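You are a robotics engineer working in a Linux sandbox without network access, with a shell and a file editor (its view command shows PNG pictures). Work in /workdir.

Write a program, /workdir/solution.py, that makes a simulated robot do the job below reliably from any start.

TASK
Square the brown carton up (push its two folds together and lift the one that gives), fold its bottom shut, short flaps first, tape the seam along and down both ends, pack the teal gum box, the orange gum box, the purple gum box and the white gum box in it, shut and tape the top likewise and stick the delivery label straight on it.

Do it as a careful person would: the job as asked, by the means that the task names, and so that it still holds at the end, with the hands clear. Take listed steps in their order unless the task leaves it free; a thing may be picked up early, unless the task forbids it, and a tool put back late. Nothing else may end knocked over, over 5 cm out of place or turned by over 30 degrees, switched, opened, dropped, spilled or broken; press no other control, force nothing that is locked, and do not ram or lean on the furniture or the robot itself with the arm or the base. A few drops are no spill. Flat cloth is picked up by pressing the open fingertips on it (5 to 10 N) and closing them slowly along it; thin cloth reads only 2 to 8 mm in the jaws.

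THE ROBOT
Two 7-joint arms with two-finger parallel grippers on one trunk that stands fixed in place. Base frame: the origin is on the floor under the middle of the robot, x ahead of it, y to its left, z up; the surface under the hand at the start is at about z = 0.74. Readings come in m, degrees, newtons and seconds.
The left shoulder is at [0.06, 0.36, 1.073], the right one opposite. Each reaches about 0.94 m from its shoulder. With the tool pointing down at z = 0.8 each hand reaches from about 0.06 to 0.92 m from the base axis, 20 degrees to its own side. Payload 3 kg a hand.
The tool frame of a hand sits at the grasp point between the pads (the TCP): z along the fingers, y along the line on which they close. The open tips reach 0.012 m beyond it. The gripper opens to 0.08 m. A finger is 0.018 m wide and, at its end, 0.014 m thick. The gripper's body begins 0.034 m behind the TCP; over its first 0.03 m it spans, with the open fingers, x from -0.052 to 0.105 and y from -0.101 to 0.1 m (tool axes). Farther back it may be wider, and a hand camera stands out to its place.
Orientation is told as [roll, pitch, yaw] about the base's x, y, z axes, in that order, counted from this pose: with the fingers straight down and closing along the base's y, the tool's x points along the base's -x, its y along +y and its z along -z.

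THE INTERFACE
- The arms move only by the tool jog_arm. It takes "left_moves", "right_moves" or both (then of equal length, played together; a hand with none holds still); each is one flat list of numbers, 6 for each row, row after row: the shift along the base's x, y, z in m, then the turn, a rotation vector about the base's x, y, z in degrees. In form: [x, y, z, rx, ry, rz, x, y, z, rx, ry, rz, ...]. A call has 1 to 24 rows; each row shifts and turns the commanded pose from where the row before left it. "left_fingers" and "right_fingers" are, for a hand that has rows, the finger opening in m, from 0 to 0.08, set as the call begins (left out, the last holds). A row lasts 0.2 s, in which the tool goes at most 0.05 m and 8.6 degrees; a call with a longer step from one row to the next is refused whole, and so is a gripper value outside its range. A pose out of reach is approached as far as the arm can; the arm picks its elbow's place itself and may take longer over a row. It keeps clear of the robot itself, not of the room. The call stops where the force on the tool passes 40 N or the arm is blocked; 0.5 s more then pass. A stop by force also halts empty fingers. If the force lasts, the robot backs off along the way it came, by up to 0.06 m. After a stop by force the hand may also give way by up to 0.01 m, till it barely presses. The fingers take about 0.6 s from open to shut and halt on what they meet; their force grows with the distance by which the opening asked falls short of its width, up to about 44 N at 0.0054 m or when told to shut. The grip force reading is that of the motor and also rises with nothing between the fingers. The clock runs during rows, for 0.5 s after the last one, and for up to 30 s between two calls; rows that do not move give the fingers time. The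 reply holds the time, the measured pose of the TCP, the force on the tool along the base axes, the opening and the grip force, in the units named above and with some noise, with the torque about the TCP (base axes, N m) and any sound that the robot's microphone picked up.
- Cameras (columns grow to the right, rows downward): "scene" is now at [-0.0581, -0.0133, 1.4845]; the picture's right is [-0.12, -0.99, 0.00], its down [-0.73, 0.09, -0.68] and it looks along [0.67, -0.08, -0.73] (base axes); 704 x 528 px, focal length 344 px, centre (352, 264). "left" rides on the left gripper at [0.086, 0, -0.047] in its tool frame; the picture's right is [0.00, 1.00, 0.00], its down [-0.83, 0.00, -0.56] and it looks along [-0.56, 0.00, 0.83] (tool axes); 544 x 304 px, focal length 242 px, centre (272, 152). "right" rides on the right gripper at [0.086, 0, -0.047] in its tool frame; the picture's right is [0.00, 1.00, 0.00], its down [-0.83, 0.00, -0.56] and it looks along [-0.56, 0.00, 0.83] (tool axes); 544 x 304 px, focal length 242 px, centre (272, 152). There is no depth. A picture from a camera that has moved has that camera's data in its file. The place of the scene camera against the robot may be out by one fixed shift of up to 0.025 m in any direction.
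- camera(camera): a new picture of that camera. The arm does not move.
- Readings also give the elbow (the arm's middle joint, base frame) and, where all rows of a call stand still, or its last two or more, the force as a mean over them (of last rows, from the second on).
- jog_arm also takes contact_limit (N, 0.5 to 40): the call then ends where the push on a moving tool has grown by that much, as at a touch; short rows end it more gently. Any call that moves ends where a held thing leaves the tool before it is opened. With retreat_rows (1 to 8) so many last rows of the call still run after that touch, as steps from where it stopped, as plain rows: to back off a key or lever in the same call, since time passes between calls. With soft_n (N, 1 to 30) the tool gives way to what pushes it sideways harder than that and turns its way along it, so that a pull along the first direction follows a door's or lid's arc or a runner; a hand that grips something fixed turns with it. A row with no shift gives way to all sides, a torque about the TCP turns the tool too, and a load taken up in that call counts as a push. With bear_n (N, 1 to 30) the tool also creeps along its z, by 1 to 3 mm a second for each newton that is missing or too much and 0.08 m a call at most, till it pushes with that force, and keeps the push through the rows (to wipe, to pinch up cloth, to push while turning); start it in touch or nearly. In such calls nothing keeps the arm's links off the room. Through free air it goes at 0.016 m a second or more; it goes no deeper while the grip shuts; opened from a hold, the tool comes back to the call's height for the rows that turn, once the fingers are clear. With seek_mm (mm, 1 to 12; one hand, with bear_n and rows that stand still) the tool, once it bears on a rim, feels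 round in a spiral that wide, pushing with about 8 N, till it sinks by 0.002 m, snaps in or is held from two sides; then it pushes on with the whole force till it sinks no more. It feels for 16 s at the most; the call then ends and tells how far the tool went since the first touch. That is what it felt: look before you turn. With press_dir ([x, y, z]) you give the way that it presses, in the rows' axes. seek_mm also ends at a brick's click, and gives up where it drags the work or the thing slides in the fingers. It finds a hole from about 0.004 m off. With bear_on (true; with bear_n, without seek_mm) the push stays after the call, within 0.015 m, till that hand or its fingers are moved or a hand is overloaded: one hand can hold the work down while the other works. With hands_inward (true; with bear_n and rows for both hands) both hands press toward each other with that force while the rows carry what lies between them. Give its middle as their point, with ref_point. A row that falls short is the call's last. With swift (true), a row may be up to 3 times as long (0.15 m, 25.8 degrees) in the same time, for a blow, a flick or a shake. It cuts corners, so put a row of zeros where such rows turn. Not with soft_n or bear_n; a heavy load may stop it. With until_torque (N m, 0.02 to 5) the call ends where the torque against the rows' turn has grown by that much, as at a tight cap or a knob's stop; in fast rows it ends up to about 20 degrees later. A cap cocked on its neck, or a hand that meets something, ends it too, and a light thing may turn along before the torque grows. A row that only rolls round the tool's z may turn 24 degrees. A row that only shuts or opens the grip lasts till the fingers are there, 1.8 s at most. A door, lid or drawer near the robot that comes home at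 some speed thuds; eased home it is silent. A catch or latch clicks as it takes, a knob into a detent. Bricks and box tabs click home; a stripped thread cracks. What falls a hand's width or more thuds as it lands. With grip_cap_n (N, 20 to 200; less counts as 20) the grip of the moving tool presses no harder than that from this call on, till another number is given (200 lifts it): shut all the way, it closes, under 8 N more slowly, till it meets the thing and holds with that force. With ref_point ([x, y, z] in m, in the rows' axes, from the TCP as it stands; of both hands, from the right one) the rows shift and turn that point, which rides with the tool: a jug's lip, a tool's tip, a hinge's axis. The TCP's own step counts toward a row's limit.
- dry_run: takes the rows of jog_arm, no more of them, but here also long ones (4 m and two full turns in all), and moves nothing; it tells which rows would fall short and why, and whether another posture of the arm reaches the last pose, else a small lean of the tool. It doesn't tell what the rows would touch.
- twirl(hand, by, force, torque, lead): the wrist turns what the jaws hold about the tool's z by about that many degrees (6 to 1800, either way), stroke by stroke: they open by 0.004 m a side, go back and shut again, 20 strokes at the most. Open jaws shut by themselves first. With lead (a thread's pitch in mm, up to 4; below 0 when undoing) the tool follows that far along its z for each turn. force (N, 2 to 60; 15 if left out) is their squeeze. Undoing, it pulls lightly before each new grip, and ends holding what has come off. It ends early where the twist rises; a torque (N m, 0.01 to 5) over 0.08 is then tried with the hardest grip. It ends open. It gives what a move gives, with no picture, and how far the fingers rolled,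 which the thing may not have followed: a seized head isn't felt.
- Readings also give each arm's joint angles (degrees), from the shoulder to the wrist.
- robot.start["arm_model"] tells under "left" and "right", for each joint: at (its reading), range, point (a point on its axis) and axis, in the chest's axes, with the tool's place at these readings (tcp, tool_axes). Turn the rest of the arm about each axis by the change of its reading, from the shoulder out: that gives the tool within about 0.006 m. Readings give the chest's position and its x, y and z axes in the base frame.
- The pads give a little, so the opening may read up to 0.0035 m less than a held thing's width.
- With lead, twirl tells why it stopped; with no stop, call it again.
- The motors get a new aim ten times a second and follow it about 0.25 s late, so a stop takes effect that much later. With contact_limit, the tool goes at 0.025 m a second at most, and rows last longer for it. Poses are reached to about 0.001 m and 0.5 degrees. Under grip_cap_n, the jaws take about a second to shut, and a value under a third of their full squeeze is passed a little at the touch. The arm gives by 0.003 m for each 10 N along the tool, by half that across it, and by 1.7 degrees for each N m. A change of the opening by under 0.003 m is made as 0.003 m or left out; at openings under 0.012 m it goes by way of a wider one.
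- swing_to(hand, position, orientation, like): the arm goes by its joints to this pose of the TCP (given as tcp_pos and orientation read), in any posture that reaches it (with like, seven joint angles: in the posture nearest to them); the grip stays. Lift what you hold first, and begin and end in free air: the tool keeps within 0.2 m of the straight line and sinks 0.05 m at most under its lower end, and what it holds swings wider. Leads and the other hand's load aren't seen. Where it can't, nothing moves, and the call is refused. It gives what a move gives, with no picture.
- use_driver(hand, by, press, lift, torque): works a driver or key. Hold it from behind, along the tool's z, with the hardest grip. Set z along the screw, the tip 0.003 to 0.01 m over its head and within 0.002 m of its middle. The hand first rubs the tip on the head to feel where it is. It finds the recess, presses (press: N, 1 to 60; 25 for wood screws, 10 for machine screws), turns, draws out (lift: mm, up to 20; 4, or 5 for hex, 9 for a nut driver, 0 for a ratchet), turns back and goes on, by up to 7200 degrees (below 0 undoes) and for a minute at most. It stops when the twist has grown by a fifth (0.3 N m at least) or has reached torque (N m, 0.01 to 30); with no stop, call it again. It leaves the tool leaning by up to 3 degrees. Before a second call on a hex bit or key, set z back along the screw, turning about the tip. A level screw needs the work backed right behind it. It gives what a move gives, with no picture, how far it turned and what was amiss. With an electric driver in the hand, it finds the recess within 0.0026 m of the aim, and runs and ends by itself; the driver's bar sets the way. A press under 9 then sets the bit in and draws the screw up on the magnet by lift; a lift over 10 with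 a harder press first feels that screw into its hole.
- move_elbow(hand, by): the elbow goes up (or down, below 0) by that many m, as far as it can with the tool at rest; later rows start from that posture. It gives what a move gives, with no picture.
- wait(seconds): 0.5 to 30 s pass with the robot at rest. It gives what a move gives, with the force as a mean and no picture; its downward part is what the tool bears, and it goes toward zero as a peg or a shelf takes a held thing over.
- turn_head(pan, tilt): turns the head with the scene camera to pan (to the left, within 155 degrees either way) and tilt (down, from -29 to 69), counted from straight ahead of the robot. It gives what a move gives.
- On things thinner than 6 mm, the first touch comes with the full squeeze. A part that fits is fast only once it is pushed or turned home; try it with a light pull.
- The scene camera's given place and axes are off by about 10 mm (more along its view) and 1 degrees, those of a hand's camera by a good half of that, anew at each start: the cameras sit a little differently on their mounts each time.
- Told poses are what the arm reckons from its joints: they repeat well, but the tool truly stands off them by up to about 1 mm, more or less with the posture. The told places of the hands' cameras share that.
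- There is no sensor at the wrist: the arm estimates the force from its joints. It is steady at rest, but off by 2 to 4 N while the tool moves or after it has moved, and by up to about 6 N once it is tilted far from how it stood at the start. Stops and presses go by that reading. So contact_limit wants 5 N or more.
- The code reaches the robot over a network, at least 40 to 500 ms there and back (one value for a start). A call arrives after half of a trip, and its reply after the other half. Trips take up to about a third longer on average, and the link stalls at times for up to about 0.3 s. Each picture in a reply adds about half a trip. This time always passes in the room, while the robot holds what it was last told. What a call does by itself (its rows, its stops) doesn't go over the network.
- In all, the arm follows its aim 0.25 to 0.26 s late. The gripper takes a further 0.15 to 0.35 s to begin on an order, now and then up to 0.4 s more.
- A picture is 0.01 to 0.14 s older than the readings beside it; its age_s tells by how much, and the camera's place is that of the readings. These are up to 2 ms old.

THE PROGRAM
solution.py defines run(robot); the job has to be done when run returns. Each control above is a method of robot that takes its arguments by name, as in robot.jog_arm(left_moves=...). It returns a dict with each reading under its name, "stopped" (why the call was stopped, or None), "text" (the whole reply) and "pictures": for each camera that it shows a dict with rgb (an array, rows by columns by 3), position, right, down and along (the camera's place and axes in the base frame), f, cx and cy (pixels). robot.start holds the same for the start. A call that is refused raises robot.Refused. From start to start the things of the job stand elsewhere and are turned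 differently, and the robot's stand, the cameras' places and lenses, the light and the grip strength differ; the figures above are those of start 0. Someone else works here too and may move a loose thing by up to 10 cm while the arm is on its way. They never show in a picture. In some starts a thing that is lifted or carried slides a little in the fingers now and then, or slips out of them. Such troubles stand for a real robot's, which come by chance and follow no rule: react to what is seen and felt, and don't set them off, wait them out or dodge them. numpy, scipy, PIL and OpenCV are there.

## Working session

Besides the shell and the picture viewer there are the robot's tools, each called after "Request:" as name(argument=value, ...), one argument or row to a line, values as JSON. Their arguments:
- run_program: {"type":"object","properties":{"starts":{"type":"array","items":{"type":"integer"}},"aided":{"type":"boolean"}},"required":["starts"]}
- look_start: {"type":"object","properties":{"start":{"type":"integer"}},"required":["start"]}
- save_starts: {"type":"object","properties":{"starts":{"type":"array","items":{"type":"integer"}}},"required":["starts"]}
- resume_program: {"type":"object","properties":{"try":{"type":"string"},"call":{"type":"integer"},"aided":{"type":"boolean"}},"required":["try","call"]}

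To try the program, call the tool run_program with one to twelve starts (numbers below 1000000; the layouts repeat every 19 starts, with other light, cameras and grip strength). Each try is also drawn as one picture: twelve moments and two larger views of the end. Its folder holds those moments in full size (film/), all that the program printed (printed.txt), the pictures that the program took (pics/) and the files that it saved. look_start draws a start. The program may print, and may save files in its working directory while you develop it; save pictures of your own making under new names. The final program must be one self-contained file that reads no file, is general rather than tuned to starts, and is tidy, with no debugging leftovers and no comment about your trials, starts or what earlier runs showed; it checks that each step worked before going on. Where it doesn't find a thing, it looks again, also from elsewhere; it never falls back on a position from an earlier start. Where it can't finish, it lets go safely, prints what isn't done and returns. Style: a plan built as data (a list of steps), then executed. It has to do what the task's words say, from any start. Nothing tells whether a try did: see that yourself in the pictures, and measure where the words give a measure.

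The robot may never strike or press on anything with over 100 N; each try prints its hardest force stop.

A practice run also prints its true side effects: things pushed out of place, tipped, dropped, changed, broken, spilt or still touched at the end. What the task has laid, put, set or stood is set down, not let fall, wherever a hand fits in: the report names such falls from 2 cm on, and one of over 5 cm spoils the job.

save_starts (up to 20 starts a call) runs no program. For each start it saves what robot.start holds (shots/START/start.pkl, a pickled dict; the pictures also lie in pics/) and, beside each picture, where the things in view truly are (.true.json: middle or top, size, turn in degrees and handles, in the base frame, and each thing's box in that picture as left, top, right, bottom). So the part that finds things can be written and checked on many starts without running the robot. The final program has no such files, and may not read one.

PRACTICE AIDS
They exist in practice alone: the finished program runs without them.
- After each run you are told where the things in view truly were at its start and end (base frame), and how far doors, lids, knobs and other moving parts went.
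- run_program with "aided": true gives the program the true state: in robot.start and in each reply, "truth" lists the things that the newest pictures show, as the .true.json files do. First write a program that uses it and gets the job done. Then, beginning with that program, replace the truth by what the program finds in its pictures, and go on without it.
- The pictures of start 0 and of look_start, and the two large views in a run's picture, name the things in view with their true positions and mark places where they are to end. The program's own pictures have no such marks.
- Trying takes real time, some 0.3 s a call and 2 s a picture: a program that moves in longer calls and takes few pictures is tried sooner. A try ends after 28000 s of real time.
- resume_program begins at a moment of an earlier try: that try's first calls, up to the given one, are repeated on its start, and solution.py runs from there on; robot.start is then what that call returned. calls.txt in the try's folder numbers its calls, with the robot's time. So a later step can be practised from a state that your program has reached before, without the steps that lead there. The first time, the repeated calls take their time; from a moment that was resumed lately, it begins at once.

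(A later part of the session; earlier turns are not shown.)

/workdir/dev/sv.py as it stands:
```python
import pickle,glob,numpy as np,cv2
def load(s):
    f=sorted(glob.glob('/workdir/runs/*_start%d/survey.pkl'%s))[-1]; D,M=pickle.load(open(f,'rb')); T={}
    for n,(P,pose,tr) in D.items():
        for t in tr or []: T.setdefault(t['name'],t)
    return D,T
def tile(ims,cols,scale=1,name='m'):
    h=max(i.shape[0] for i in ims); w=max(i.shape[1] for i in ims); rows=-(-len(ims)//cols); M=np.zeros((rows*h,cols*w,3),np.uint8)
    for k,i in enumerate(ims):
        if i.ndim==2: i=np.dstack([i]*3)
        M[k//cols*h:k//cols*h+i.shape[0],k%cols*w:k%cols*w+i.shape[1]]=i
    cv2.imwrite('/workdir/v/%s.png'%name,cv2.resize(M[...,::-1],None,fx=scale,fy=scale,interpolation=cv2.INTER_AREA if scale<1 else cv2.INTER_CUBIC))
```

```bash
cd /workdir; sed -n 1,260p src/p5_steps.py
```

```text
# ---------------------------------------------------------------- moving the carton

def carton_is(job, stage, *earlier, place=None):
    """Whether the carton is at this stage rather than at an earlier one, and near a place if one is given."""
    return job.sight(stage, *earlier) == stage and (place is None or close_to(job.carton, place, 0.02, 6))


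def drag(job, spot, twist, goal):
    """Press the open fingers on a spot of the carton and slide it to `goal`."""
    start = job.carton
    change = vec(*(goal - start)[:2], wrap(goal[2] - start[2]))
    twist += 180 * (abs(wrap(start[2] + change[2] / 2 + twist - 58)) > 90)
    places = [start + change * (f, f, max(0, 2 * f - 1)) for f in np.arange(13) / 12]
    job.rig.slide('right', [at(placed(spot, place), down(place[2] + twist)) for place in places], 12, 0.08)
    job.carton = goal


def centre_flat(job):
    drag(job, vec(0.0625, 0, 0.009), 90, OPENING_PLACE)


def square_up(job):
    """Squeeze the two folds together, lift the right one and lead it past the upright, as the creases spring back."""
    rig = job.rig
    middle, along, _ = bearings(job.carton)

    def left(x, z, tilt=12):
        return at(middle + along * x + Z * z, lean(-along, tilt), x=-0.009)

    def right(x, z):
        return at(middle + along * x + Z * z, lean(along, 15), x=-0.009)

    def arc(angle, bite, squeeze=0.002):
        return right(0.095 - squeeze + (0.125 - bite) * cos(angle), 0.0045 + (0.125 - bite) * sin(angle))

    rig.fly({'left': left(-0.11, 0.15), 'right': right(0.235, 0.15)}, 0.05)
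    rig.move({'left': left(-0.11, 0.04), 'right': right(0.235, 0.04)})
    rig.move({'left': left(-0.11, 0.0054), 'right': right(0.235, 0.009)}, 0.005)
    rig.move({'left': left(-0.089, 0.0054), 'right': right(0.215, 0.009)}, 0.004)
    rig.move({'right': [arc(angle, 0.003, 0.003) for angle in (8, 14, 20)]}, 0.005)
    rig.move({'right': [arc(angle, 0.003, 0.003) for angle in (30, 40)]}, 0.008)
    rig.move({'left': [left(-0.09, 0.0078, 20), left(-0.09, 0.0096, 27), left(-0.09, 0.011, 32)],
              'right': [arc(angle, 0.002, 0.003) for angle in (50, 60, 70)]}, 0.008)
    rig.move({'right': [arc(76, 0.004), arc(82, 0.007)]}, 0.008)
    rig.move({'left': [left(-0.102, 0.016, 32), left(-0.125, 0.06, 32), left(-0.22, 0.1, 32)]}, 0.02)
    rig.move({'right': [arc(angle, np.interp(angle, (90, 130), (0.006, 0.002)))
                        for angle in (90, 100, 110, 120, 128, 134)]}, 0.008, rest=2)
    rig.dwell(6)
    rig.move({'right': [arc(angle, 0.002) for angle in range(130, 85, -10)]}, 0.008, rest=2)
    rig.move({'right': arc(90, -0.05)}, 0.01)
    rig.move({'left': left(-0.22, 0.25, 32), 'right': arc(90, -0.12)})


def roll_over(rig, axis, half, start, goal, first, lift, yaw, tilt=64, roll=90):
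    """Hug two opposite walls at the point `start`, roll the carton about axis and set that point at `goal`."""
    def hands(gap, done, height=0.0):
        turn = rot(Z, yaw * done) @ rot(axis, roll * done - first)
        return each(lambda side: turned(at(start + axis * side * (half + gap), lean(-axis * side, -tilt), x=0.009),
                                        start, turn, start + (goal - start) * done + Z * height))

    squeeze = -0.004
    rig.fly(hands(0.04, 0, 0.12), 0.04)
    rig.move(hands(0.025, 0), 0.02)
    rig.move(hands(squeeze, 0), 0.005, rest=2)
    swing = [hands(squeeze, f, 0.015 + lift * sin(180 * f)) for f in np.arange(13) / 12]
    rig.move({hand: [poses[hand] for poses in swing] for hand in HANDS}, 0.02, 8)
    rig.move(hands(squeeze, 1), 0.005, rest=2)
    rig.move(hands(0.026, 1), 0.01)
    rig.move(hands(0.046, 1, 0.1))
    back = rot(rot(Z, yaw) @ axis, first - roll)
    rig.move({hand: (point + Z * 0.04, back @ axes) for hand, (point, axes) in rig.aim.items()})


def stand_up(job):
    """Roll the squared carton onto its top flaps, so that its bottom is up."""
    middle, along, _ = bearings(job.carton)
    yaw = wrap(OPENING_PLACE[2] - job.carton[2])
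    job.carton = OPENING_PLACE
    roll_over(job.rig, -along, 0.099, middle + Z * 0.0665, on_table(*OPENING_PLACE[:2]) + Z * 0.1115, 35, 0.03, yaw, 60)


def turn_lengthwise(job):
    """Carry the carton by a long flap to the work place, with its seam pointing away from the robot."""
    rig = job.rig
    start = vec(*job.carton[:2], wrap(job.carton[2] - 45, 180) + 45)

    def pose(place, height=0.0):
        return placed(vec(0, HALF_WIDTH, ON_LEGS + 0.045 + height), place), frame(-Z, heading(place[2]))

    rig.fly({'left': pose(start, 0.08), 'right': ASIDE['right']}, 0.04)
    rig.move({'left': pose(start)}, 0.01)
    rig.grip('left', 0.0)
    job.carton = job.work
    rig.move({'left': pose(start, 0.02)}, 0.01)
    rig.move({'left': flight('left', pose(start, 0.02), pose(job.work, 0.02))})
    rig.move({'left': pose(job.work)}, 0.006, rest=2)
    rig.grip('left', 0.04)
    rig.rise(['left'], 0.08)


def tip_over(job, grip, goal, first, lift, roll=90):
    """Roll the carton away from the robot onto the work place; grip and goal are (ahead, up) from its middle."""
    start = vec(*job.carton[:2], wrap(job.carton[2], 180))
    job.carton = job.work
    roll_over(job.rig, heading(start[2] + 90), 0.0665, placed(vec(grip[0], 0, grip[1]), start),
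              placed(vec(goal[0], 0, goal[1]), job.work), first, lift, job.work[2] - start[2], roll=roll)


# ---------------------------------------------------------------- flaps

def flap_point(place, out, reach, crease, angle, radius, off):
    """A point `radius` from the crease of a flap that is folded in by `angle`, and `off` outside it."""
    return (on_table(*place[:2]) + out * reach + Z * crease + radius * (Z * cos(angle) - out * sin(angle))
            + off * (out * cos(angle) + Z * sin(angle)))


def fold_short(job, height, ends, cameras, sway, angle):
    """Push both short flaps in with the inner fingers and hold them there, so that they stay down."""
    rig = job.rig

    def pose(side, angle, gap=0.0):
        out, camera = ends * side, cameras[side]
        tilt = np.interp(angle, (135, 153), (12, 0))
        axes = rot(np.cross(camera, Z), sway) @ frame(-Z * cos(tilt) - out * sin(tilt), camera)
        radius = np.interp(angle, (15, 75, 90, 153), (0.045, 0.038, 0.024, 0.03))
        point = flap_point(job.carton, out, HALF_LENGTH + gap, height - BOARD, angle, radius, 0.002)
        return at(point, axes, y=-np.sign(axes[:, 1] @ out) * (0.054 if angle < 78 else 0.04))

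    angles = [*range(0, angle - 4, 15), angle]
    rig.fly(each(lambda side: raised(pose(side, 0, 0.025), 0.06)), 0.08)
    rig.move(each(lambda side: pose(side, 0, 0.025)), 0.015)
    rig.move(each(lambda side: [pose(side, a) for a in angles]), 0.008, rest=2)
    rig.dwell(7)
    rig.move(each(lambda side: [pose(side, a) for a in angles[-2:4:-1]]), 0.006)
    rig.move(each(lambda side: raised(pose(side, 60), 0.03)), 0.01)
    rig.rise(HANDS, 0.07)


def fold_bottom_short(job):
    left_end = heading(wrap(job.carton[2] - 90, 180) + 90)
    near_side = np.cross(Z, left_end)
    fold_short(job, ON_LEGS, left_end, {1: near_side, -1: near_side}, 14, 153)


def fold_top_short(job):
    _, along, across = bearings(job.carton)
    fold_short(job, UPRIGHT, along, {1: across, -1: -across}, 0, 106)


def long_flap_pose(place, height, side, angle, gap=0.0):
    """A hand that bears from outside on the long flap on its side, which is folded in by `angle`."""
    out = heading(place[2] + 90) * side
    tilt = np.interp(angle, (-75, 0), (65, 40))
    radius = np.interp(angle, (15, 45, 60, 75), (0.045, 0.042, 0.03, 0.028))
    point = flap_point(place, out, HALF_WIDTH + gap, height, angle, radius, 0.002)
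    return at(point, lean(out, tilt), x=-0.009 if angle < 90 - tilt else 0.009)


def release_long(rig, pose):
    rig.dwell(7)
    rig.move(each(lambda side: [pose(side, 75), pose(side, 60), pose(side, 40, 0.01)]), 0.008)
    rig.rise(HANDS, 0.1)


def fold_bottom_long(job):
    rig, pose = job.rig, partial(long_flap_pose, job.carton, ON_LEGS)
    rig.fly(each(lambda side: raised(pose(side, 0, 0.04), 0.09)), 0.05)
    rig.move(each(lambda side: pose(side, 0, 0.02)), 0.015)
    rig.move(each(lambda side: [pose(side, angle) for angle in (*range(0, 80, 15), 92)]), 0.008, rest=2)
    release_long(rig, pose)


def fold_top_long(job):
    """The left hand holds the short flaps down until the right long flap lies on them, then folds its own."""
    rig, pose = job.rig, partial(long_flap_pose, job.carton, UPRIGHT)
    middle, _, across = bearings(job.carton)
    hold = at(middle + across * 0.04 + Z * UPRIGHT, lean(across, 5))
    angles = (*range(-75, 80, 15), 96)
    rig.fly({'right': raised(pose(-1, -75, 0.05), 0.12)}, 0.06)
    rig.fly({'left': raised(hold, 0.1)}, 0.08)
    rig.move({'left': raised(hold, 0.045), 'right': pose(-1, -75, 0.05)}, 0.02)
    rig.move({'right': pose(-1, -75)}, 0.015)
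    rig.move({'left': raised(hold, -0.006)}, 0.008, rest=2)
    rig.move({'right': [pose(-1, angle) for angle in angles]}, 0.008, rest=2)
    rig.move({'left': raised(hold, 0.1)})
    rig.fly({'left': raised(pose(1, -75, 0.05), 0.12)}, 0.06)
    rig.move({'left': [pose(1, -75, 0.05), pose(1, -75)]}, 0.02)
    rig.move({'left': [pose(1, angle) for angle in angles]}, 0.008, rest=2)
    release_long(rig, pose)


def spread_flaps(job):
    """Bend the long flaps outwards, to make room for the hand."""
    rig = job.rig

    def pose(side, angle, gap=0.0):
        out = heading(job.carton[2] + 90) * side
        return at(flap_point(job.carton, out, HALF_WIDTH, UPRIGHT, -angle, 0.045, -0.002 - gap), lean(out, 22), x=0.009)

    rig.fly(each(lambda side: raised(pose(side, 0, 0.016), 0.07)), 0.05)
    rig.move(each(lambda side: pose(side, 0, 0.016)), 0.015)
    rig.move(each(lambda side: [pose(side, angle) for angle in (*range(0, 95, 15), 100)]), 0.008, rest=2)
    rig.dwell(5)
    rig.move(each(lambda side: [pose(side, angle) for angle in (80, 60, 40)]), 0.01)
    rig.rise(HANDS, 0.1)


# ---------------------------------------------------------------- tape

ROLLER = GUN_ROLLER * (-1, 1, 1)        # in the frame of the hand that holds the gun
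TURNING_PLACE = vec(0.51, -0.25, -60)


def gun_grasp(place, back=0.0, turn=0):
    return placed(vec(-back, 0, GUN_SIZE[2] / 2), place), down(place[2] + turn)


def gun_from_above(job, place, upside_down=False, turn=0):
    """The exact place of the gun, or None if it does not lie about there and that way up."""
    job.rig.fly({'right': at_height(gun_grasp(place, -0.12 if turn else 0, turn), CRUISE), 'left': HOME['left']}, 0.06)
    match, place, _ = fit_gun([job.rig.look('right')], place, upside_down, 0.02)
    return place if match > 0.6 else None


def turn_gun_over(rig):
    """Pass the gun to the left hand, which takes it from its other side and lays it down."""
    giver = vec(0.55, -0.3, TABLE + 0.32), frame(Y, Z)
    taker = giver[0] - Z * 0.025, frame(-Y, Z)
    rig.rise(['right'], 0.2)
    rig.fly({'right': giver})
    rig.fly({'left': drawn_back(taker, 0.08)}, 0.06)
    rig.move({'left': taker}, 0.01, rest=1)
    rig.grip('left', 0.0)
    if not rig.holds('left', HANDLE):
        raise Trouble('the left hand has not got the gun')
    rig.grip('right', 0.06)
    rig.move({'right': drawn_back(giver, 0.1)}, 0.02)
    rig.fly({'right': (vec(0.4, -0.62, 1.12), down(0))})
    rig.fly({'left': raised(gun_grasp(TURNING_PLACE), 0.2)})
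    set_down(rig, 'left', gun_grasp(TURNING_PLACE), HANDLE, 0.06)
    rig.climb('left')


def carry_gun(job, place, pose, goal):
    """Carry the gun low if its way is clear, and else over everything."""
    outline = (placed(patch((-0.11, 0.2), (-0.08, 0.08), 0), place) - pose[0]) @ pose[1]
    low_way = flight('right', raised(pose, 0.05), raised(goal, 0.05))[:-1]
    room = min(room_around(job, outline @ axes.T + point, job.obstacles()) for point, axes in low_way)
    height = 0.05 if room > 0 else 0.27
    job.rig.move({'right': raised(pose, height)}, 0.03)
    job.rig.fly({'right': raised(goal, height)})
    set_down(job.rig, 'right', goal, HANDLE, 0.06)
    job.rig.climb('right')


def shift_gun(job, place, upside_down):
    """Bring the gun a step nearer to lying in its place, the right side up."""
    goal, back = (TURNING_PLACE, 0.025) if upside_down else (job.gun_home, 0)
    turns = [turn for turn in (0, 180)
             if all(within_reach('right', gun_grasp(spot, back, turn)) for spot in (place, goal))
```

```bash
cd /workdir; sed -n 260,480p src/p5_steps.py; cat src/p6_plan.py
```

```text
             if all(within_reach('right', gun_grasp(spot, back, turn)) for spot in (place, goal))
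             and clearance(job, gun_grasp(place, back, turn), 0.06, job.obstacles()) > 0.006]
    if not turns:
        roll = placed(GUN_ROLL * (1, -1 if upside_down else 1, 1), place)
        way = bearing(on_table(0.5, -0.35) - roll)
        draw_out(job, vec(*roll[:2], 0), (0.03, 0.03, GUN_SIZE[2]), job.obstacles(), (way - 30, way, way + 30))
        return
    place = gun_from_above(job, place, upside_down, turns[0])
    if place is not None:
        pose = raised(gun_grasp(place, back, turns[0]), -0.004 * upside_down)
        descend_and_grip(job.rig, 'right', pose, HANDLE)
        if upside_down and not turns[0]:
            turn_gun_over(job.rig)
        else:
            carry_gun(job, place, pose, gun_grasp(goal, back, turns[0]))


def recover_gun(job):
    for _ in range(6):
        place, upside_down = job.seek('tape gun', find_gun)
        job.gun_away = upside_down or not close_to(place, job.gun_home, 0.02, 10)
        if not job.gun_away:
            return
        shift_gun(job, place, upside_down)
    raise Trouble('the tape gun is not back in its place')


def gun_rest(job):
    """Where the gun is held just off the bench, clear of the things at the back."""
    return shifted(gun_grasp(job.gun_home), Z * 0.07 - X * 0.12)


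def take_gun(job):
    place = gun_from_above(job, job.gun_home)
    if place is None:
        job.gun_home, job.gun_away = job.seek('tape gun', find_gun)
        raise Trouble('the tape gun was not where it should be')
    descend_and_grip(job.rig, 'right', gun_grasp(place), HANDLE)
    job.gun_away = True
    job.rig.move({'right': [raised(gun_grasp(place), 0.05), gun_rest(job)]}, 0.03)


def return_gun(job):
    job.rig.fly({'right': gun_rest(job)}, tip=ROLLER)
    set_down(job.rig, 'right', gun_grasp(job.gun_home), HANDLE, 0.06)
    job.rig.climb('right')
    job.gun_away = gun_from_above(job, job.gun_home) is None


def lay_tape(job, height):
    """Run the gun up the far end, along the seam and down the near end, and tip it there to cut."""
    rig = job.rig
    middle, along, across = bearings(job.carton)
    top = middle + Z * (height + BOARD / 2)

    def gun(s, z, tilt):
        """The roller `s` from the middle towards the robot and `z` over the top, the handle leaning the same way."""
        return at(top - along * s + Z * z, frame(across, rot(across, -tilt) @ Z), *ROLLER)

    def run_gun(points, step=0.006):
        rig.move({'right': [gun(*point) for point in points]}, step, 5, rest=2)

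    def twist():
        return rig.torque('right') @ across

    near_hold = at(top - along * 0.07, lean(-along, 10), x=-0.009)
    side_hold = at(top + along * 0.045 + across * 0.048, lean(across, 30), x=-0.009)
    far_hold = at(top + along * 0.075, down(job.carton[2]))
    rig.fly({'left': raised(near_hold, 0.12)}, 0.058)
    rig.move({'left': raised(near_hold, 0.06)})
    rig.move({'left': raised(near_hold, -0.005)}, 0.006, rest=2)

    rig.fly({'right': shifted(gun(-0.1, -0.02, -4), -across * 0.24)}, tip=ROLLER)
    rig.move({'right': [shifted(gun(-0.135, -0.048, -4), -across * 0.12), gun(-0.135, -0.048, -4)]}, 0.03)
    wall = rig.feel('right', lambda s: gun(s, -0.048, -4), -0.12, -0.09, lambda: -twist(), 0.6, 140) + 0.0015
    run_gun([(wall + 0.002, -0.048, -4), (wall + 0.005, -0.003, -4), (wall - 0.002, 0.018, -4), (wall + 0.016, 0.018, -4)])
    z = -rig.press('right', gun(wall + 0.016, 0, -4), -0.018, 0.01, 10, 0.003)
    run_gun([(wall + 0.049, z, -4)])
    rig.move({'left': [raised(near_hold, 0.08), shifted(near_hold, Z * 0.08 + across * 0.17)]})
    run_gun([(wall + 0.134, z, 8)], 0.01)

    rig.fly({'left': raised(side_hold, 0.05)}, 0.06)
    rig.press('left', side_hold, -0.008, 0.02, 18, 0.008)
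    run_gun([(wall + 0.199, z, 5)], 0.008)
    run_gun([(wall + 0.21, z, 5), (wall + 0.222, z - 0.006, 8)], 0.004)
    run_gun([(wall + 0.222, z - 0.012, tilt) for tilt in range(12, 48, 5)])
    rig.move({'left': [raised(side_hold, 0.04), raised(far_hold, 0.04)]})
    rig.press('left', far_hold, -0.006, 0.02, 20, 0.008)
    end = -rig.feel('right', lambda s: gun(-s, z - 0.02, 47), -wall - 0.22, -wall - 0.189, twist, 0.42, 100) - 0.002
    run_gun([(end, z - 0.02, 47), (end - 0.003, z - 0.03, 47), (end - 0.003, z - 0.06, 47)])
    run_gun([(end, z - 0.06, 40), (end + 0.0034, z - 0.06, 32)])
    run_gun([(end + 0.025, z - 0.06, 34)])
    rig.move({'left': raised(far_hold, 0.08), 'right': shifted(gun(end + 0.03, -0.02, 25), -across * 0.125)})
    rig.fly({'left': HOME['left'], 'right': shifted(gun(0.0, -0.01, 10), -across * 0.24)})


def tape_seam(job, height):
    rig = job.rig
    if job.gun_away:
        recover_gun(job)
        job.sight(job.stage)
    if not close_to(job.carton, job.work, 0.025, 7):
        tip_over(job, (0, height - 0.04), (0, height - 0.04), 0, 0, roll=0)
        job.sight(job.stage)
    take_gun(job)
    try:
        lay_tape(job, height)
    except Trouble:
        if rig.holds('right'):
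            rig.rise(HANDS, 0.15, 0.02)
            rig.fly({'left': HOME['left'], 'right': shifted(rig.aim['right'], -Y * 0.25)})
        raise
    finally:
        if rig.holds('right'):
            return_gun(job)


def is_taped(job, height, stage, earlier):
    """Whether the flaps lie flat, with tape along the seam and down both ends."""
    if not carton_is(job, stage, earlier):
        return False
    middle, along, across = bearings(job.carton)
    top, yaw = middle + Z * height, job.carton[2]
    job.rig.fly({'left': camera_pose(middle + along * 0.22 + across * 0.08 + Z * 0.37, top + along * 0.1, yaw - 150),
                 'right': camera_pose(top - along * 0.24 - across * 0.14 + Z * 0.18, top - along * 0.1, yaw + 45)})
    far, near = (job.rig.look(hand) for hand in HANDS)
    strip, down_the_end = (-0.01, 0.01), (height - 0.03, height - 0.012)
    parts = [(job.views + [far], patch((x, x + 0.04), strip, height)) for x in (-0.085, -0.02, 0.045)]
    parts += [([view], patch(x, strip, down_the_end)) for view, x in ((far, 0.1), (near, -0.1))]
    return min(coverage(views, 'tape', placed(points, job.carton)) for views, points in parts) > 0.5


# ---------------------------------------------------------------- label

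ELBOW_OUT = [-31, 22, 66, 126, -104, 48, 28]     # keeps the left wrist bent while the fingers point ahead


def flat_hand(along, dip):
    """Tool axes with the fingers pointing along and `dip` downwards, one above the other."""
    return frame(along * cos(dip) - Z * sin(dip), np.cross(Z, along))


def label_station(job):
    return vec(0.52, min(-0.1, job.label[1] - 0.2), job.work[2])


def make_way(job):
    drag(job, Z * (UPRIGHT + BOARD / 2), 0, label_station(job))


def peel_label(job):
    rig = job.rig
    middle, along, _ = bearings(job.label)
    rig.fly({'right': ASIDE['right'],
             'left': camera_pose(middle - along * 0.2 + Z * 0.27, middle + Z * LABEL_HEIGHT, job.label[2])})
    job.label = job.seek('label', find_label, [rig.look('left')])
    middle, along, _ = bearings(job.label)
    hinge = middle + along * (LABEL_TAB - 0.04) + Z * LABEL_HEIGHT
    axes = flat_hand(along, 35)
    around = at(hinge - along * 0.012 + Z * 0.008, axes, y=0.01 * np.sign(axes[2, 1]))
    pinch = at(hinge, axes, z=0.026)
    rig.fly({'left': HOME['left']})
    rig.swing('left', (vec(0.62, 0.08, 1.02), flat_hand(heading(10), 35)), ELBOW_OUT)
    rig.fly({'left': shifted(around, Z * 0.14 - along * 0.06)}, 0.02)
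    rig.move({'left': shifted(around, -along * 0.04)}, 0.015)
    rig.move({'left': around}, 0.008, rest=2)
    rig.move({'left': pinch}, 0.003, jaws=0.0, rest=5)
    rig.move({'left': [shifted(pinch, Z * back / 2 - along * back) for back in (0.01, 0.03, 0.09)]}, 0.005)
    rig.rise(['left'], 0.12)


def stick_label(job):
    """Lay the label beside the seam, far end first, let go of its tab and press it on."""
    rig = job.rig
    peel_label(job)
    middle, along, across = bearings(job.carton)
    centre = middle + across * 0.033 + Z * (UPRIGHT + BOARD / 2)

    def pose(slope, height=0.0, back=0.0):
        hinge = centre + along * 0.04 + LABEL_PANEL * (Z * sin(slope) - along * cos(slope))
        return at(hinge + Z * height, flat_hand(along, 58 - 0.44 * slope), z=0.027 + back)

    rig.fly({'left': pose(45, 0.08)})
    rig.move({'left': pose(45, 0.01)}, 0.02)
    rig.move({'left': [pose(slope) for slope in (45, 35, 25, 15, 7)] + [pose(0, 0.0005)]}, 0.005, rest=2)
    rig.move({'left': pose(0, 0.001)}, jaws=0.013, rest=4)
    rig.move({'left': pose(0, 0.001, 0.02)}, 0.005)
    rig.move({'left': pose(0, 0.05, 0.05)}, 0.01)
    press_label(job, centre)


def press_label(job, centre):
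    rig, along = job.rig, heading(job.carton[2])
    spots = [at(centre + along * s, down(job.carton[2])) for s in (0.01, 0.03, -0.01, -0.03)]
    rig.fly({'left': raised(spots[0], 0.06)}, 0.018)
    for spot in spots:
        rig.move({'left': raised(spot, 0.02)}, 0.015)
        rig.press('left', spot, -0.008, 0.015, 10)
        rig.move({'left': raised(spot, 0.02)}, 0.006)
    rig.rise(['left'], 0.15)


def is_labelled(job):
    job.sight('sealed')
    for spot in blobs(job.views, 'white', UPRIGHT, 0.05):
        if (abs(unplaced(spot, job.carton)[:2]) < (HALF_LENGTH, HALF_WIDTH)).all():
            place, match = label(UPRIGHT + BOARD / 2).search(job.views, vec(*spot[:2], 0), 0.025, 90, 0.005)
            return match > 0.5 and abs(wrap(place[2] - job.carton[2], 90)) < 8
    return False


# ---------------------------------------------------------------- the plan

Step = namedtuple('Step', 'name act done')


def reached(stage, *earlier):
    return lambda job: carton_is(job, stage, *earlier)


PLAN = [
    Step('find the things', survey, lambda job: job.ground is not None),
    Step('set the gum boxes aside', clear_bench, lambda job: not loose_boxes(job)),
    Step('draw the flat carton near', centre_flat, lambda job: carton_is(job, 'flat', place=OPENING_PLACE)),
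    Step('square the carton up', square_up, reached('square', 'flat')),
    Step('stand it bottom up', stand_up, reached('standing', 'square')),
    Step('fold the short bottom flaps', fold_bottom_short, reached('short flaps in', 'standing')),
    Step('turn it lengthwise', turn_lengthwise, lambda job: carton_is(job, 'short flaps in', place=job.work)),
    Step('fold the long bottom flaps', fold_bottom_long, reached('bottom shut', 'short flaps in')),
    Step('tape the bottom', partial(tape_seam, height=ON_LEGS),
         lambda job: is_taped(job, ON_LEGS, 'bottom taped', 'bottom shut')),
    Step('put the tape gun back', recover_gun, lambda job: not job.gun_away),
    Step('tip it on end', lambda job: tip_over(job, (0, 0.1115), (0, 0.099), 45, 0.04), reached('on end', 'bottom taped')),
    Step('tip it on its bottom', lambda job: tip_over(job, (-0.028, 0.099), (0, 0.0785), 55, 0.025),
         reached('open', 'on end')),
    Step('spread the long top flaps', spread_flaps, reached('spread', 'open')),
    *[Step(f'pack the {colour} gum box', partial(pack, colour=colour), partial(is_packed, colour=colour))
      for colour in COLOURS],
    Step('fold the short top flaps', fold_top_short, reached('top short flaps in', 'spread')),
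    Step('fold the long top flaps', fold_top_long, reached('top shut', 'top short flaps in')),
    Step('tape the top', partial(tape_seam, height=UPRIGHT), lambda job: is_taped(job, UPRIGHT, 'sealed', 'top shut')),
    Step('put the tape gun back', recover_gun, lambda job: not job.gun_away),
    Step('make way to the label', make_way, lambda job: carton_is(job, 'sealed', place=label_station(job))),
    Step('stick the label on', stick_label, is_labelled),
]
ATTEMPTS = 6


def carry_out(job, step, troubles):
    """Do a step until its check passes; tells whether it has."""
    for attempt in range(ATTEMPTS + 1):
        try:
            if step.done(job):
                return True
            if attempt < ATTEMPTS:
                step.act(job)
        except troubles as trouble:
            print(f'{step.name}: {trouble}')
            with suppress(*troubles):
                job.rig.let_go()
    return False


def run(robot):
    job = Job(robot)
    for number, step in enumerate(PLAN):
        if not carry_out(job, step, (Trouble, robot.Refused)):
            print('Not done:', '; '.join(later.name for later in PLAN[number:]))
            return
    print('The carton is packed, taped and labelled.')
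```

```bash
cd /workdir/dev; cat build.py dbg.py x5.py S ed.py vv.py
```

```text
"""build.py final | dev [first last [run_dir]] [extra.py]"""
import sys,glob,zlib,base64
src=''.join(open(f).read() for f in sorted(glob.glob('/workdir/src/p*.py')))
a=[x for x in sys.argv[1:] if not x.endswith('.py')]
if a[0]!='final':
    first,last=(int(a[1]),int(a[2])) if len(a)>1 else (0,99); res=None
    if len(a)>3:
        import pickle; raw=open('/workdir/runs/%s/state_%d.pkl'%(a[3],first),'rb').read(); res=base64.b64encode(zlib.compress(raw)).decode(); print('resume at call',pickle.loads(raw)['calls'])
    src+='\nFIRST, LAST, RESUME = %d, %d, %r\n'%(first,last,res)+open('/workdir/dev/dbg.py').read()
    for x in sys.argv[1:]:
        if x.endswith('.py'): src+=open('/workdir/dev/'+x).read()
open('/workdir/solution.py','w').write(src); compile(src,'solution.py','exec'); print(len(src.split('\n')),'lines')


# ================= development add-on (never in the final program)
import pickle, time, traceback, zlib, base64
np.set_printoptions(precision=1, suppress=True, linewidth=200)
class DBG: calls = 0; truth = {}; tag = ''; t = 0; job = None; fmax = 0; last = []
def log(*a):
    with open('log.txt', 'a') as f: print('%d|%.0f' % (DBG.calls, DBG.t), *a, file=f)
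class Spy:
    def __init__(s, r): s.r = r; s.start = r.start; s.Refused = r.Refused
    def __getattr__(s, n):
        def f(**k):
            DBG.calls += 1
            try: r = getattr(s.r, n)(**k)
            except s.Refused as e: log('REFUSED', n, str(e)[:200]); raise
            DBG.t = r.get('time', DBG.t)
            if n == 'camera':
                DBG.last = r.get('truth') or []
                for t in DBG.last:
                    o = DBG.truth.get(t['name'])
                    if o and ('gum' in t['name'] or 'gun' in t['name']) and 'centre' in t:
                        d = np.subtract(t['centre'], o['centre']) * 1e3
                        if np.linalg.norm(d) > 3 and t['centre'][2] < .775 and o['centre'][2] < .775 and (np.linalg.norm(d) < 130 or t['tilt'] or np.hypot(*(SLOTS[:, :2] - t['centre'][:2]).T).min() > .006): log('   moved', t['name'], d, '->', t['centre'], t['yaw'], t['tilt'])
                    if 'gun' in t['name'] and t['centre'][2] > .8:
                        P, A = DBG.job.rig.pose('right'); log('   gun in hand', (np.array(t['centre']) - P) @ A * 1e3, (np.array(t['handles'][0]) - P) @ A * 1e3, t['tilt'])
                    DBG.truth[t['name']] = t
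            else:
                for l in r['text'].split('\n'):
                    if 'out of reach' in l or 'sound' in l: log('  !', l[:160])
                if r.get('stopped'): log('  stop:', r['stopped'][:90])
                with open('trace.txt', 'a') as g:
                    print(DBG.calls, '%.0f' % DBG.t, n[:3], *['| %s %s F%s T%s w%.1f g%.0f j6=%d' % (h[0], np.int32(np.round(np.array(r[h + '_tcp_pos']) * 1e3)).tolist(), np.int32(np.round(r[h + '_contact_force'])).tolist(), np.round(r[h + '_wrist_torque'], 1).tolist(), r[h + '_opening'] * 1e3, r[h + '_grasp_force'], r[h + '_joint angles'][5]) for h in HANDS], file=g)
                for h in HANDS:
                    if np.linalg.norm(r[h + '_contact_force']) > 30: log('  force', h, np.round(r[h + '_contact_force']))
            return r
        return f
_look = Rig.look
def look(s, hand):
    v = _look(s, hand)
    pic = dict(png=cv2.imencode('.png', v.rgb)[1], f=v.f, cx=v.middle[0] + .5, cy=v.middle[1] + .5, position=v.told[0], right=v.told[1][:, 0], down=v.told[1][:, 1], along=v.told[1][:, 2])
    with open('views.pkl', 'ab') as f: pickle.dump(dict(call=DBG.calls, tag=DBG.tag, pic=pic, hand=hand, tool=s.pose(hand), opening=s.opening(hand), mount=s.mounts[hand], truth=DBG.last, carton=DBG.job.carton), f)
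    return v
Rig.look = look
def tline():
    s = []
    for n, t in DBG.truth.items():
        if n == 'brown carton': s.append('C%s y%s t%s' % (t.get('centre'), t.get('yaw'), t.get('tilt')))
        elif 'carton' in n and 'now' in t and (abs(t['now']) > 2): s.append('%s=%.0f' % (''.join(w[0] for w in n.split()[2:]), t['now']))
    return ' '.join(sorted(s))
_search = Shape.search
FITS = []
def search(s, views, near, reach, turn, stride=0.008):
    r = _search(s, views, near, reach, turn, stride); FITS.append((next((k for k, v in STAGES.items() if v is s), None), reach, r)); return r
Shape.search = search
_sight = Job.sight
def sight(s, *st):
    FITS.clear()
    try: return _sight(s, *st)
    finally:
        log('   sight', *['%s%s %.2f %s' % (n, '*' * (re > .05), m, np.round(p * (1e3, 1e3, 1), 1).tolist() if n == s.stage else '') for n, re, (p, m) in FITS[:6] if n], '|', tline())
Job.sight = sight
_seek = Job.seek
def seek(s, what, find, views=()):
    m = s.rig.moves; r = _seek(s, what, find, views)
    if what != 'carton' or s.ground is None:
        p = r[0] if isinstance(r, tuple) else r; t = next((t for n, t in DBG.truth.items() if n == what or n in ('red ' + what, 'delivery ' + what, 'brown ' + what)), None); e = ''
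        if t and 'centre' in t:
            c = placed(vec(-.045, -.0186, 0), (*t['centre'][:2], t['yaw'])) if 'gun' in what else t['centre']
            e = 'err %s tilt %s' % (vec((p[0] - c[0]) * 1e3, (p[1] - c[1]) * 1e3, wrap(p[2] - t['yaw'], 90)), t.get('tilt'))
        log('   seek', what, np.round(p * (1e3, 1e3, 1)).astype(int).tolist(), e, 'SCAN' * (m != s.rig.moves), r[1] if isinstance(r, tuple) and r[1] and r[1] != BOX_RESTS[0] else '')
    return r
Job.seek = seek
_init = Job.__init__
KEYS = ('stage', 'carton', 'boxes', 'packed', 'gun', 'gun_home', 'label', 'ground', 'work')
def init(s, robot):
    _init(s, robot); DBG.job = s
    if RESUME:
        st = pickle.loads(zlib.decompress(base64.b64decode(RESUME))); s.rig.mounts = st.pop('mounts'); DBG.calls = st.pop('calls'); s.__dict__.update(st)
Job.__init__ = init
_carry = carry_out
def carry_out(job, step, troubles):
    k = PLAN0.index(step); DBG.tag = k
    st = {n: v for n, v in job.__dict__.items() if n not in ('rig', 'views', 'viewed_at')}; st.update(mounts=job.rig.mounts, calls=DBG.calls)
    pickle.dump(st, open('state_%d.pkl' % k, 'wb')); log('== %d %s' % (k, step.name))
    def act(job):
        try: step.act(job)
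        except troubles as e: log('TROUBLE', e); raise
    return _carry(job, step._replace(act=act), troubles)
PLAN0 = list(PLAN); PLAN[:] = PLAN[FIRST:LAST]
_run = run
def run(robot):
    t0 = time.process_time()
    try: _run(Spy(robot))
    except Exception: log(traceback.format_exc()); raise
    log('END cpu %.0f' % (time.process_time() - t0))
    for n, t in DBG.truth.items():
        if 'gum' in n or 'label' in n or 'tape' in n: log('   ', n, {k: v for k, v in t.items() if k not in ('name', 'box', 'size')})
def droptest(job):
    rig = job.rig; job.tested = True
    rng = np.random.default_rng(int(abs(job.label[0]) * 1e6) % 100000); height = ON_LEGS if job.stage == 'bottom shut' else UPRIGHT
    for k in range(NDROPS):
        try:
            take_gun(job)
            middle, along, across = bearings(job.carton); top = middle + Z * (height + BOARD / 2)
            gun = lambda s, z, tilt: at(top - along * s + Z * z, frame(across, rot(across, -tilt) @ Z), *ROLLER)
            goal = shifted(gun(-0.1, -0.02, -4), -across * 0.24)
            path = flight('right', rig.aim['right'], goal, ROLLER) + [shifted(gun(-0.135, -0.048, -4), -across * 0.12)]
            n = int(rng.integers(2, 7)); log('DROP', k, n)
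            rig.move({'right': path[:n]}, 0.049, 8.5)
            rig.move({'right': path[n]}, 0.049, 8.5, jaws=0.08, rest=3)
        except Trouble as e: log('TROUBLE', e)
        rig.let_go()
        for attempt in range(3):
            try:
                job.sight(job.stage)
                if attempt == 0:
                    for v in job.scan(): pass
                    log('DROP lies', find_gun(v), 'carton', np.round(job.carton * (1e3, 1e3, 1)))
                recover_gun(job); job.sight(job.stage)
                if not close_to(job.carton, job.work, 0.025, 7):
                    log('DROP recentre'); tip_over(job, (0, height - 0.04), (0, height - 0.04), 0, 0, roll=0); job.sight(job.stage)
                log('DROP recovered'); break
            except (Trouble, rig.robot.Refused) as e:
                log('TROUBLE', e); rig.let_go()
        else: return
NDROPS = 4
PLAN.append(Step('drop test', droptest, lambda job: hasattr(job, 'tested'))); PLAN0.append(PLAN[-1])
PLAN.append(PLAN0[8]); PLAN.append(PLAN0[9])
#!/bin/bash
# summary of the last batch (or $1): only unusual lines
cd /workdir/runs; n=${1:-$(ls | tail -1 | cut -c1-3)}; date +%T
for d in ${n}_*; do echo "## $d"; grep -E "TROUBLE|REFUSED|SCAN|force |moved|!|\*|Trace|Error|END|LABEL|DROP" $d/log.txt | sed -E 's/; the commanded.*//; s/, /,/g; s/ \| C\[.*//' | cut -c1-${2:-150}; done
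def sub(f,a,b):
    f='/workdir/src/'+f; p=open(f).read(); assert p.count(a)==1,(f,a,p.count(a)); open(f,'w').write(p.replace(a,b))
def fn(f,name,new):
    """replace the top-level def/class or method `name` by new text"""
    import re
    f='/workdir/src/'+f; p=open(f).read()
    m=re.search(r'^( *)(def|class) %s\b'%name,p,re.M); ind=m.group(1)
    e=re.search(r'\n\n+(?= {0,%d}[^ \n])|\n+\Z'%len(ind),p[m.end():]); end=m.end()+e.start()
    open(f,'w').write(p[:m.start()]+new.strip('\n')+p[end:] if new.strip() else p[:m.start()]+p[m.end()+e.end():])
import glob,pickle,time,sys
for f in sorted(glob.glob('/workdir/src/p*.py')): exec(open(f).read())
from sv import tile
np.set_printoptions(precision=2,suppress=True,linewidth=170)
def records(run):
    out=[]
    with open('/workdir/runs/%s/views.pkl'%run,'rb') as f:
        while True:
            try: out.append(pickle.load(f))
            except EOFError: return out
def mk(r):
    p=dict(r['pic']); p['rgb']=cv2.imdecode(p['png'],1); v=View(p,r['hand'],r['tool'],r['opening'],r['mount']); v.rec=r; v.T={t['name']:t for t in r['truth']}; return v
def get(run,*calls):
    R={r['call']:r for r in records(run)}; return [mk(R[c]) for c in calls]
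def draw(v,sh,place,scale=1):
    im=cv2.resize(v.rgb,None,fx=scale,fy=scale,interpolation=cv2.INTER_CUBIC); m=sh.seen_from(v,place)
    P=placed(sh.points[m],place); a=v.agreement(P[None],sh.tangents[m]@rot(Z,place[2]).T,'plain')[0]
    for p,q in zip(v.pixels(P),a): cv2.circle(im,tuple(np.int32(np.round((p+.5)*scale-.5)).tolist()),1,(0,255,0) if q>.3 else (0,0,255) if q>0 else (255,0,0),-1)
    return im
```

```bash
cd /workdir/dev; python3 build.py dev 0 8 x5.py
```

```text
1697 lines
```

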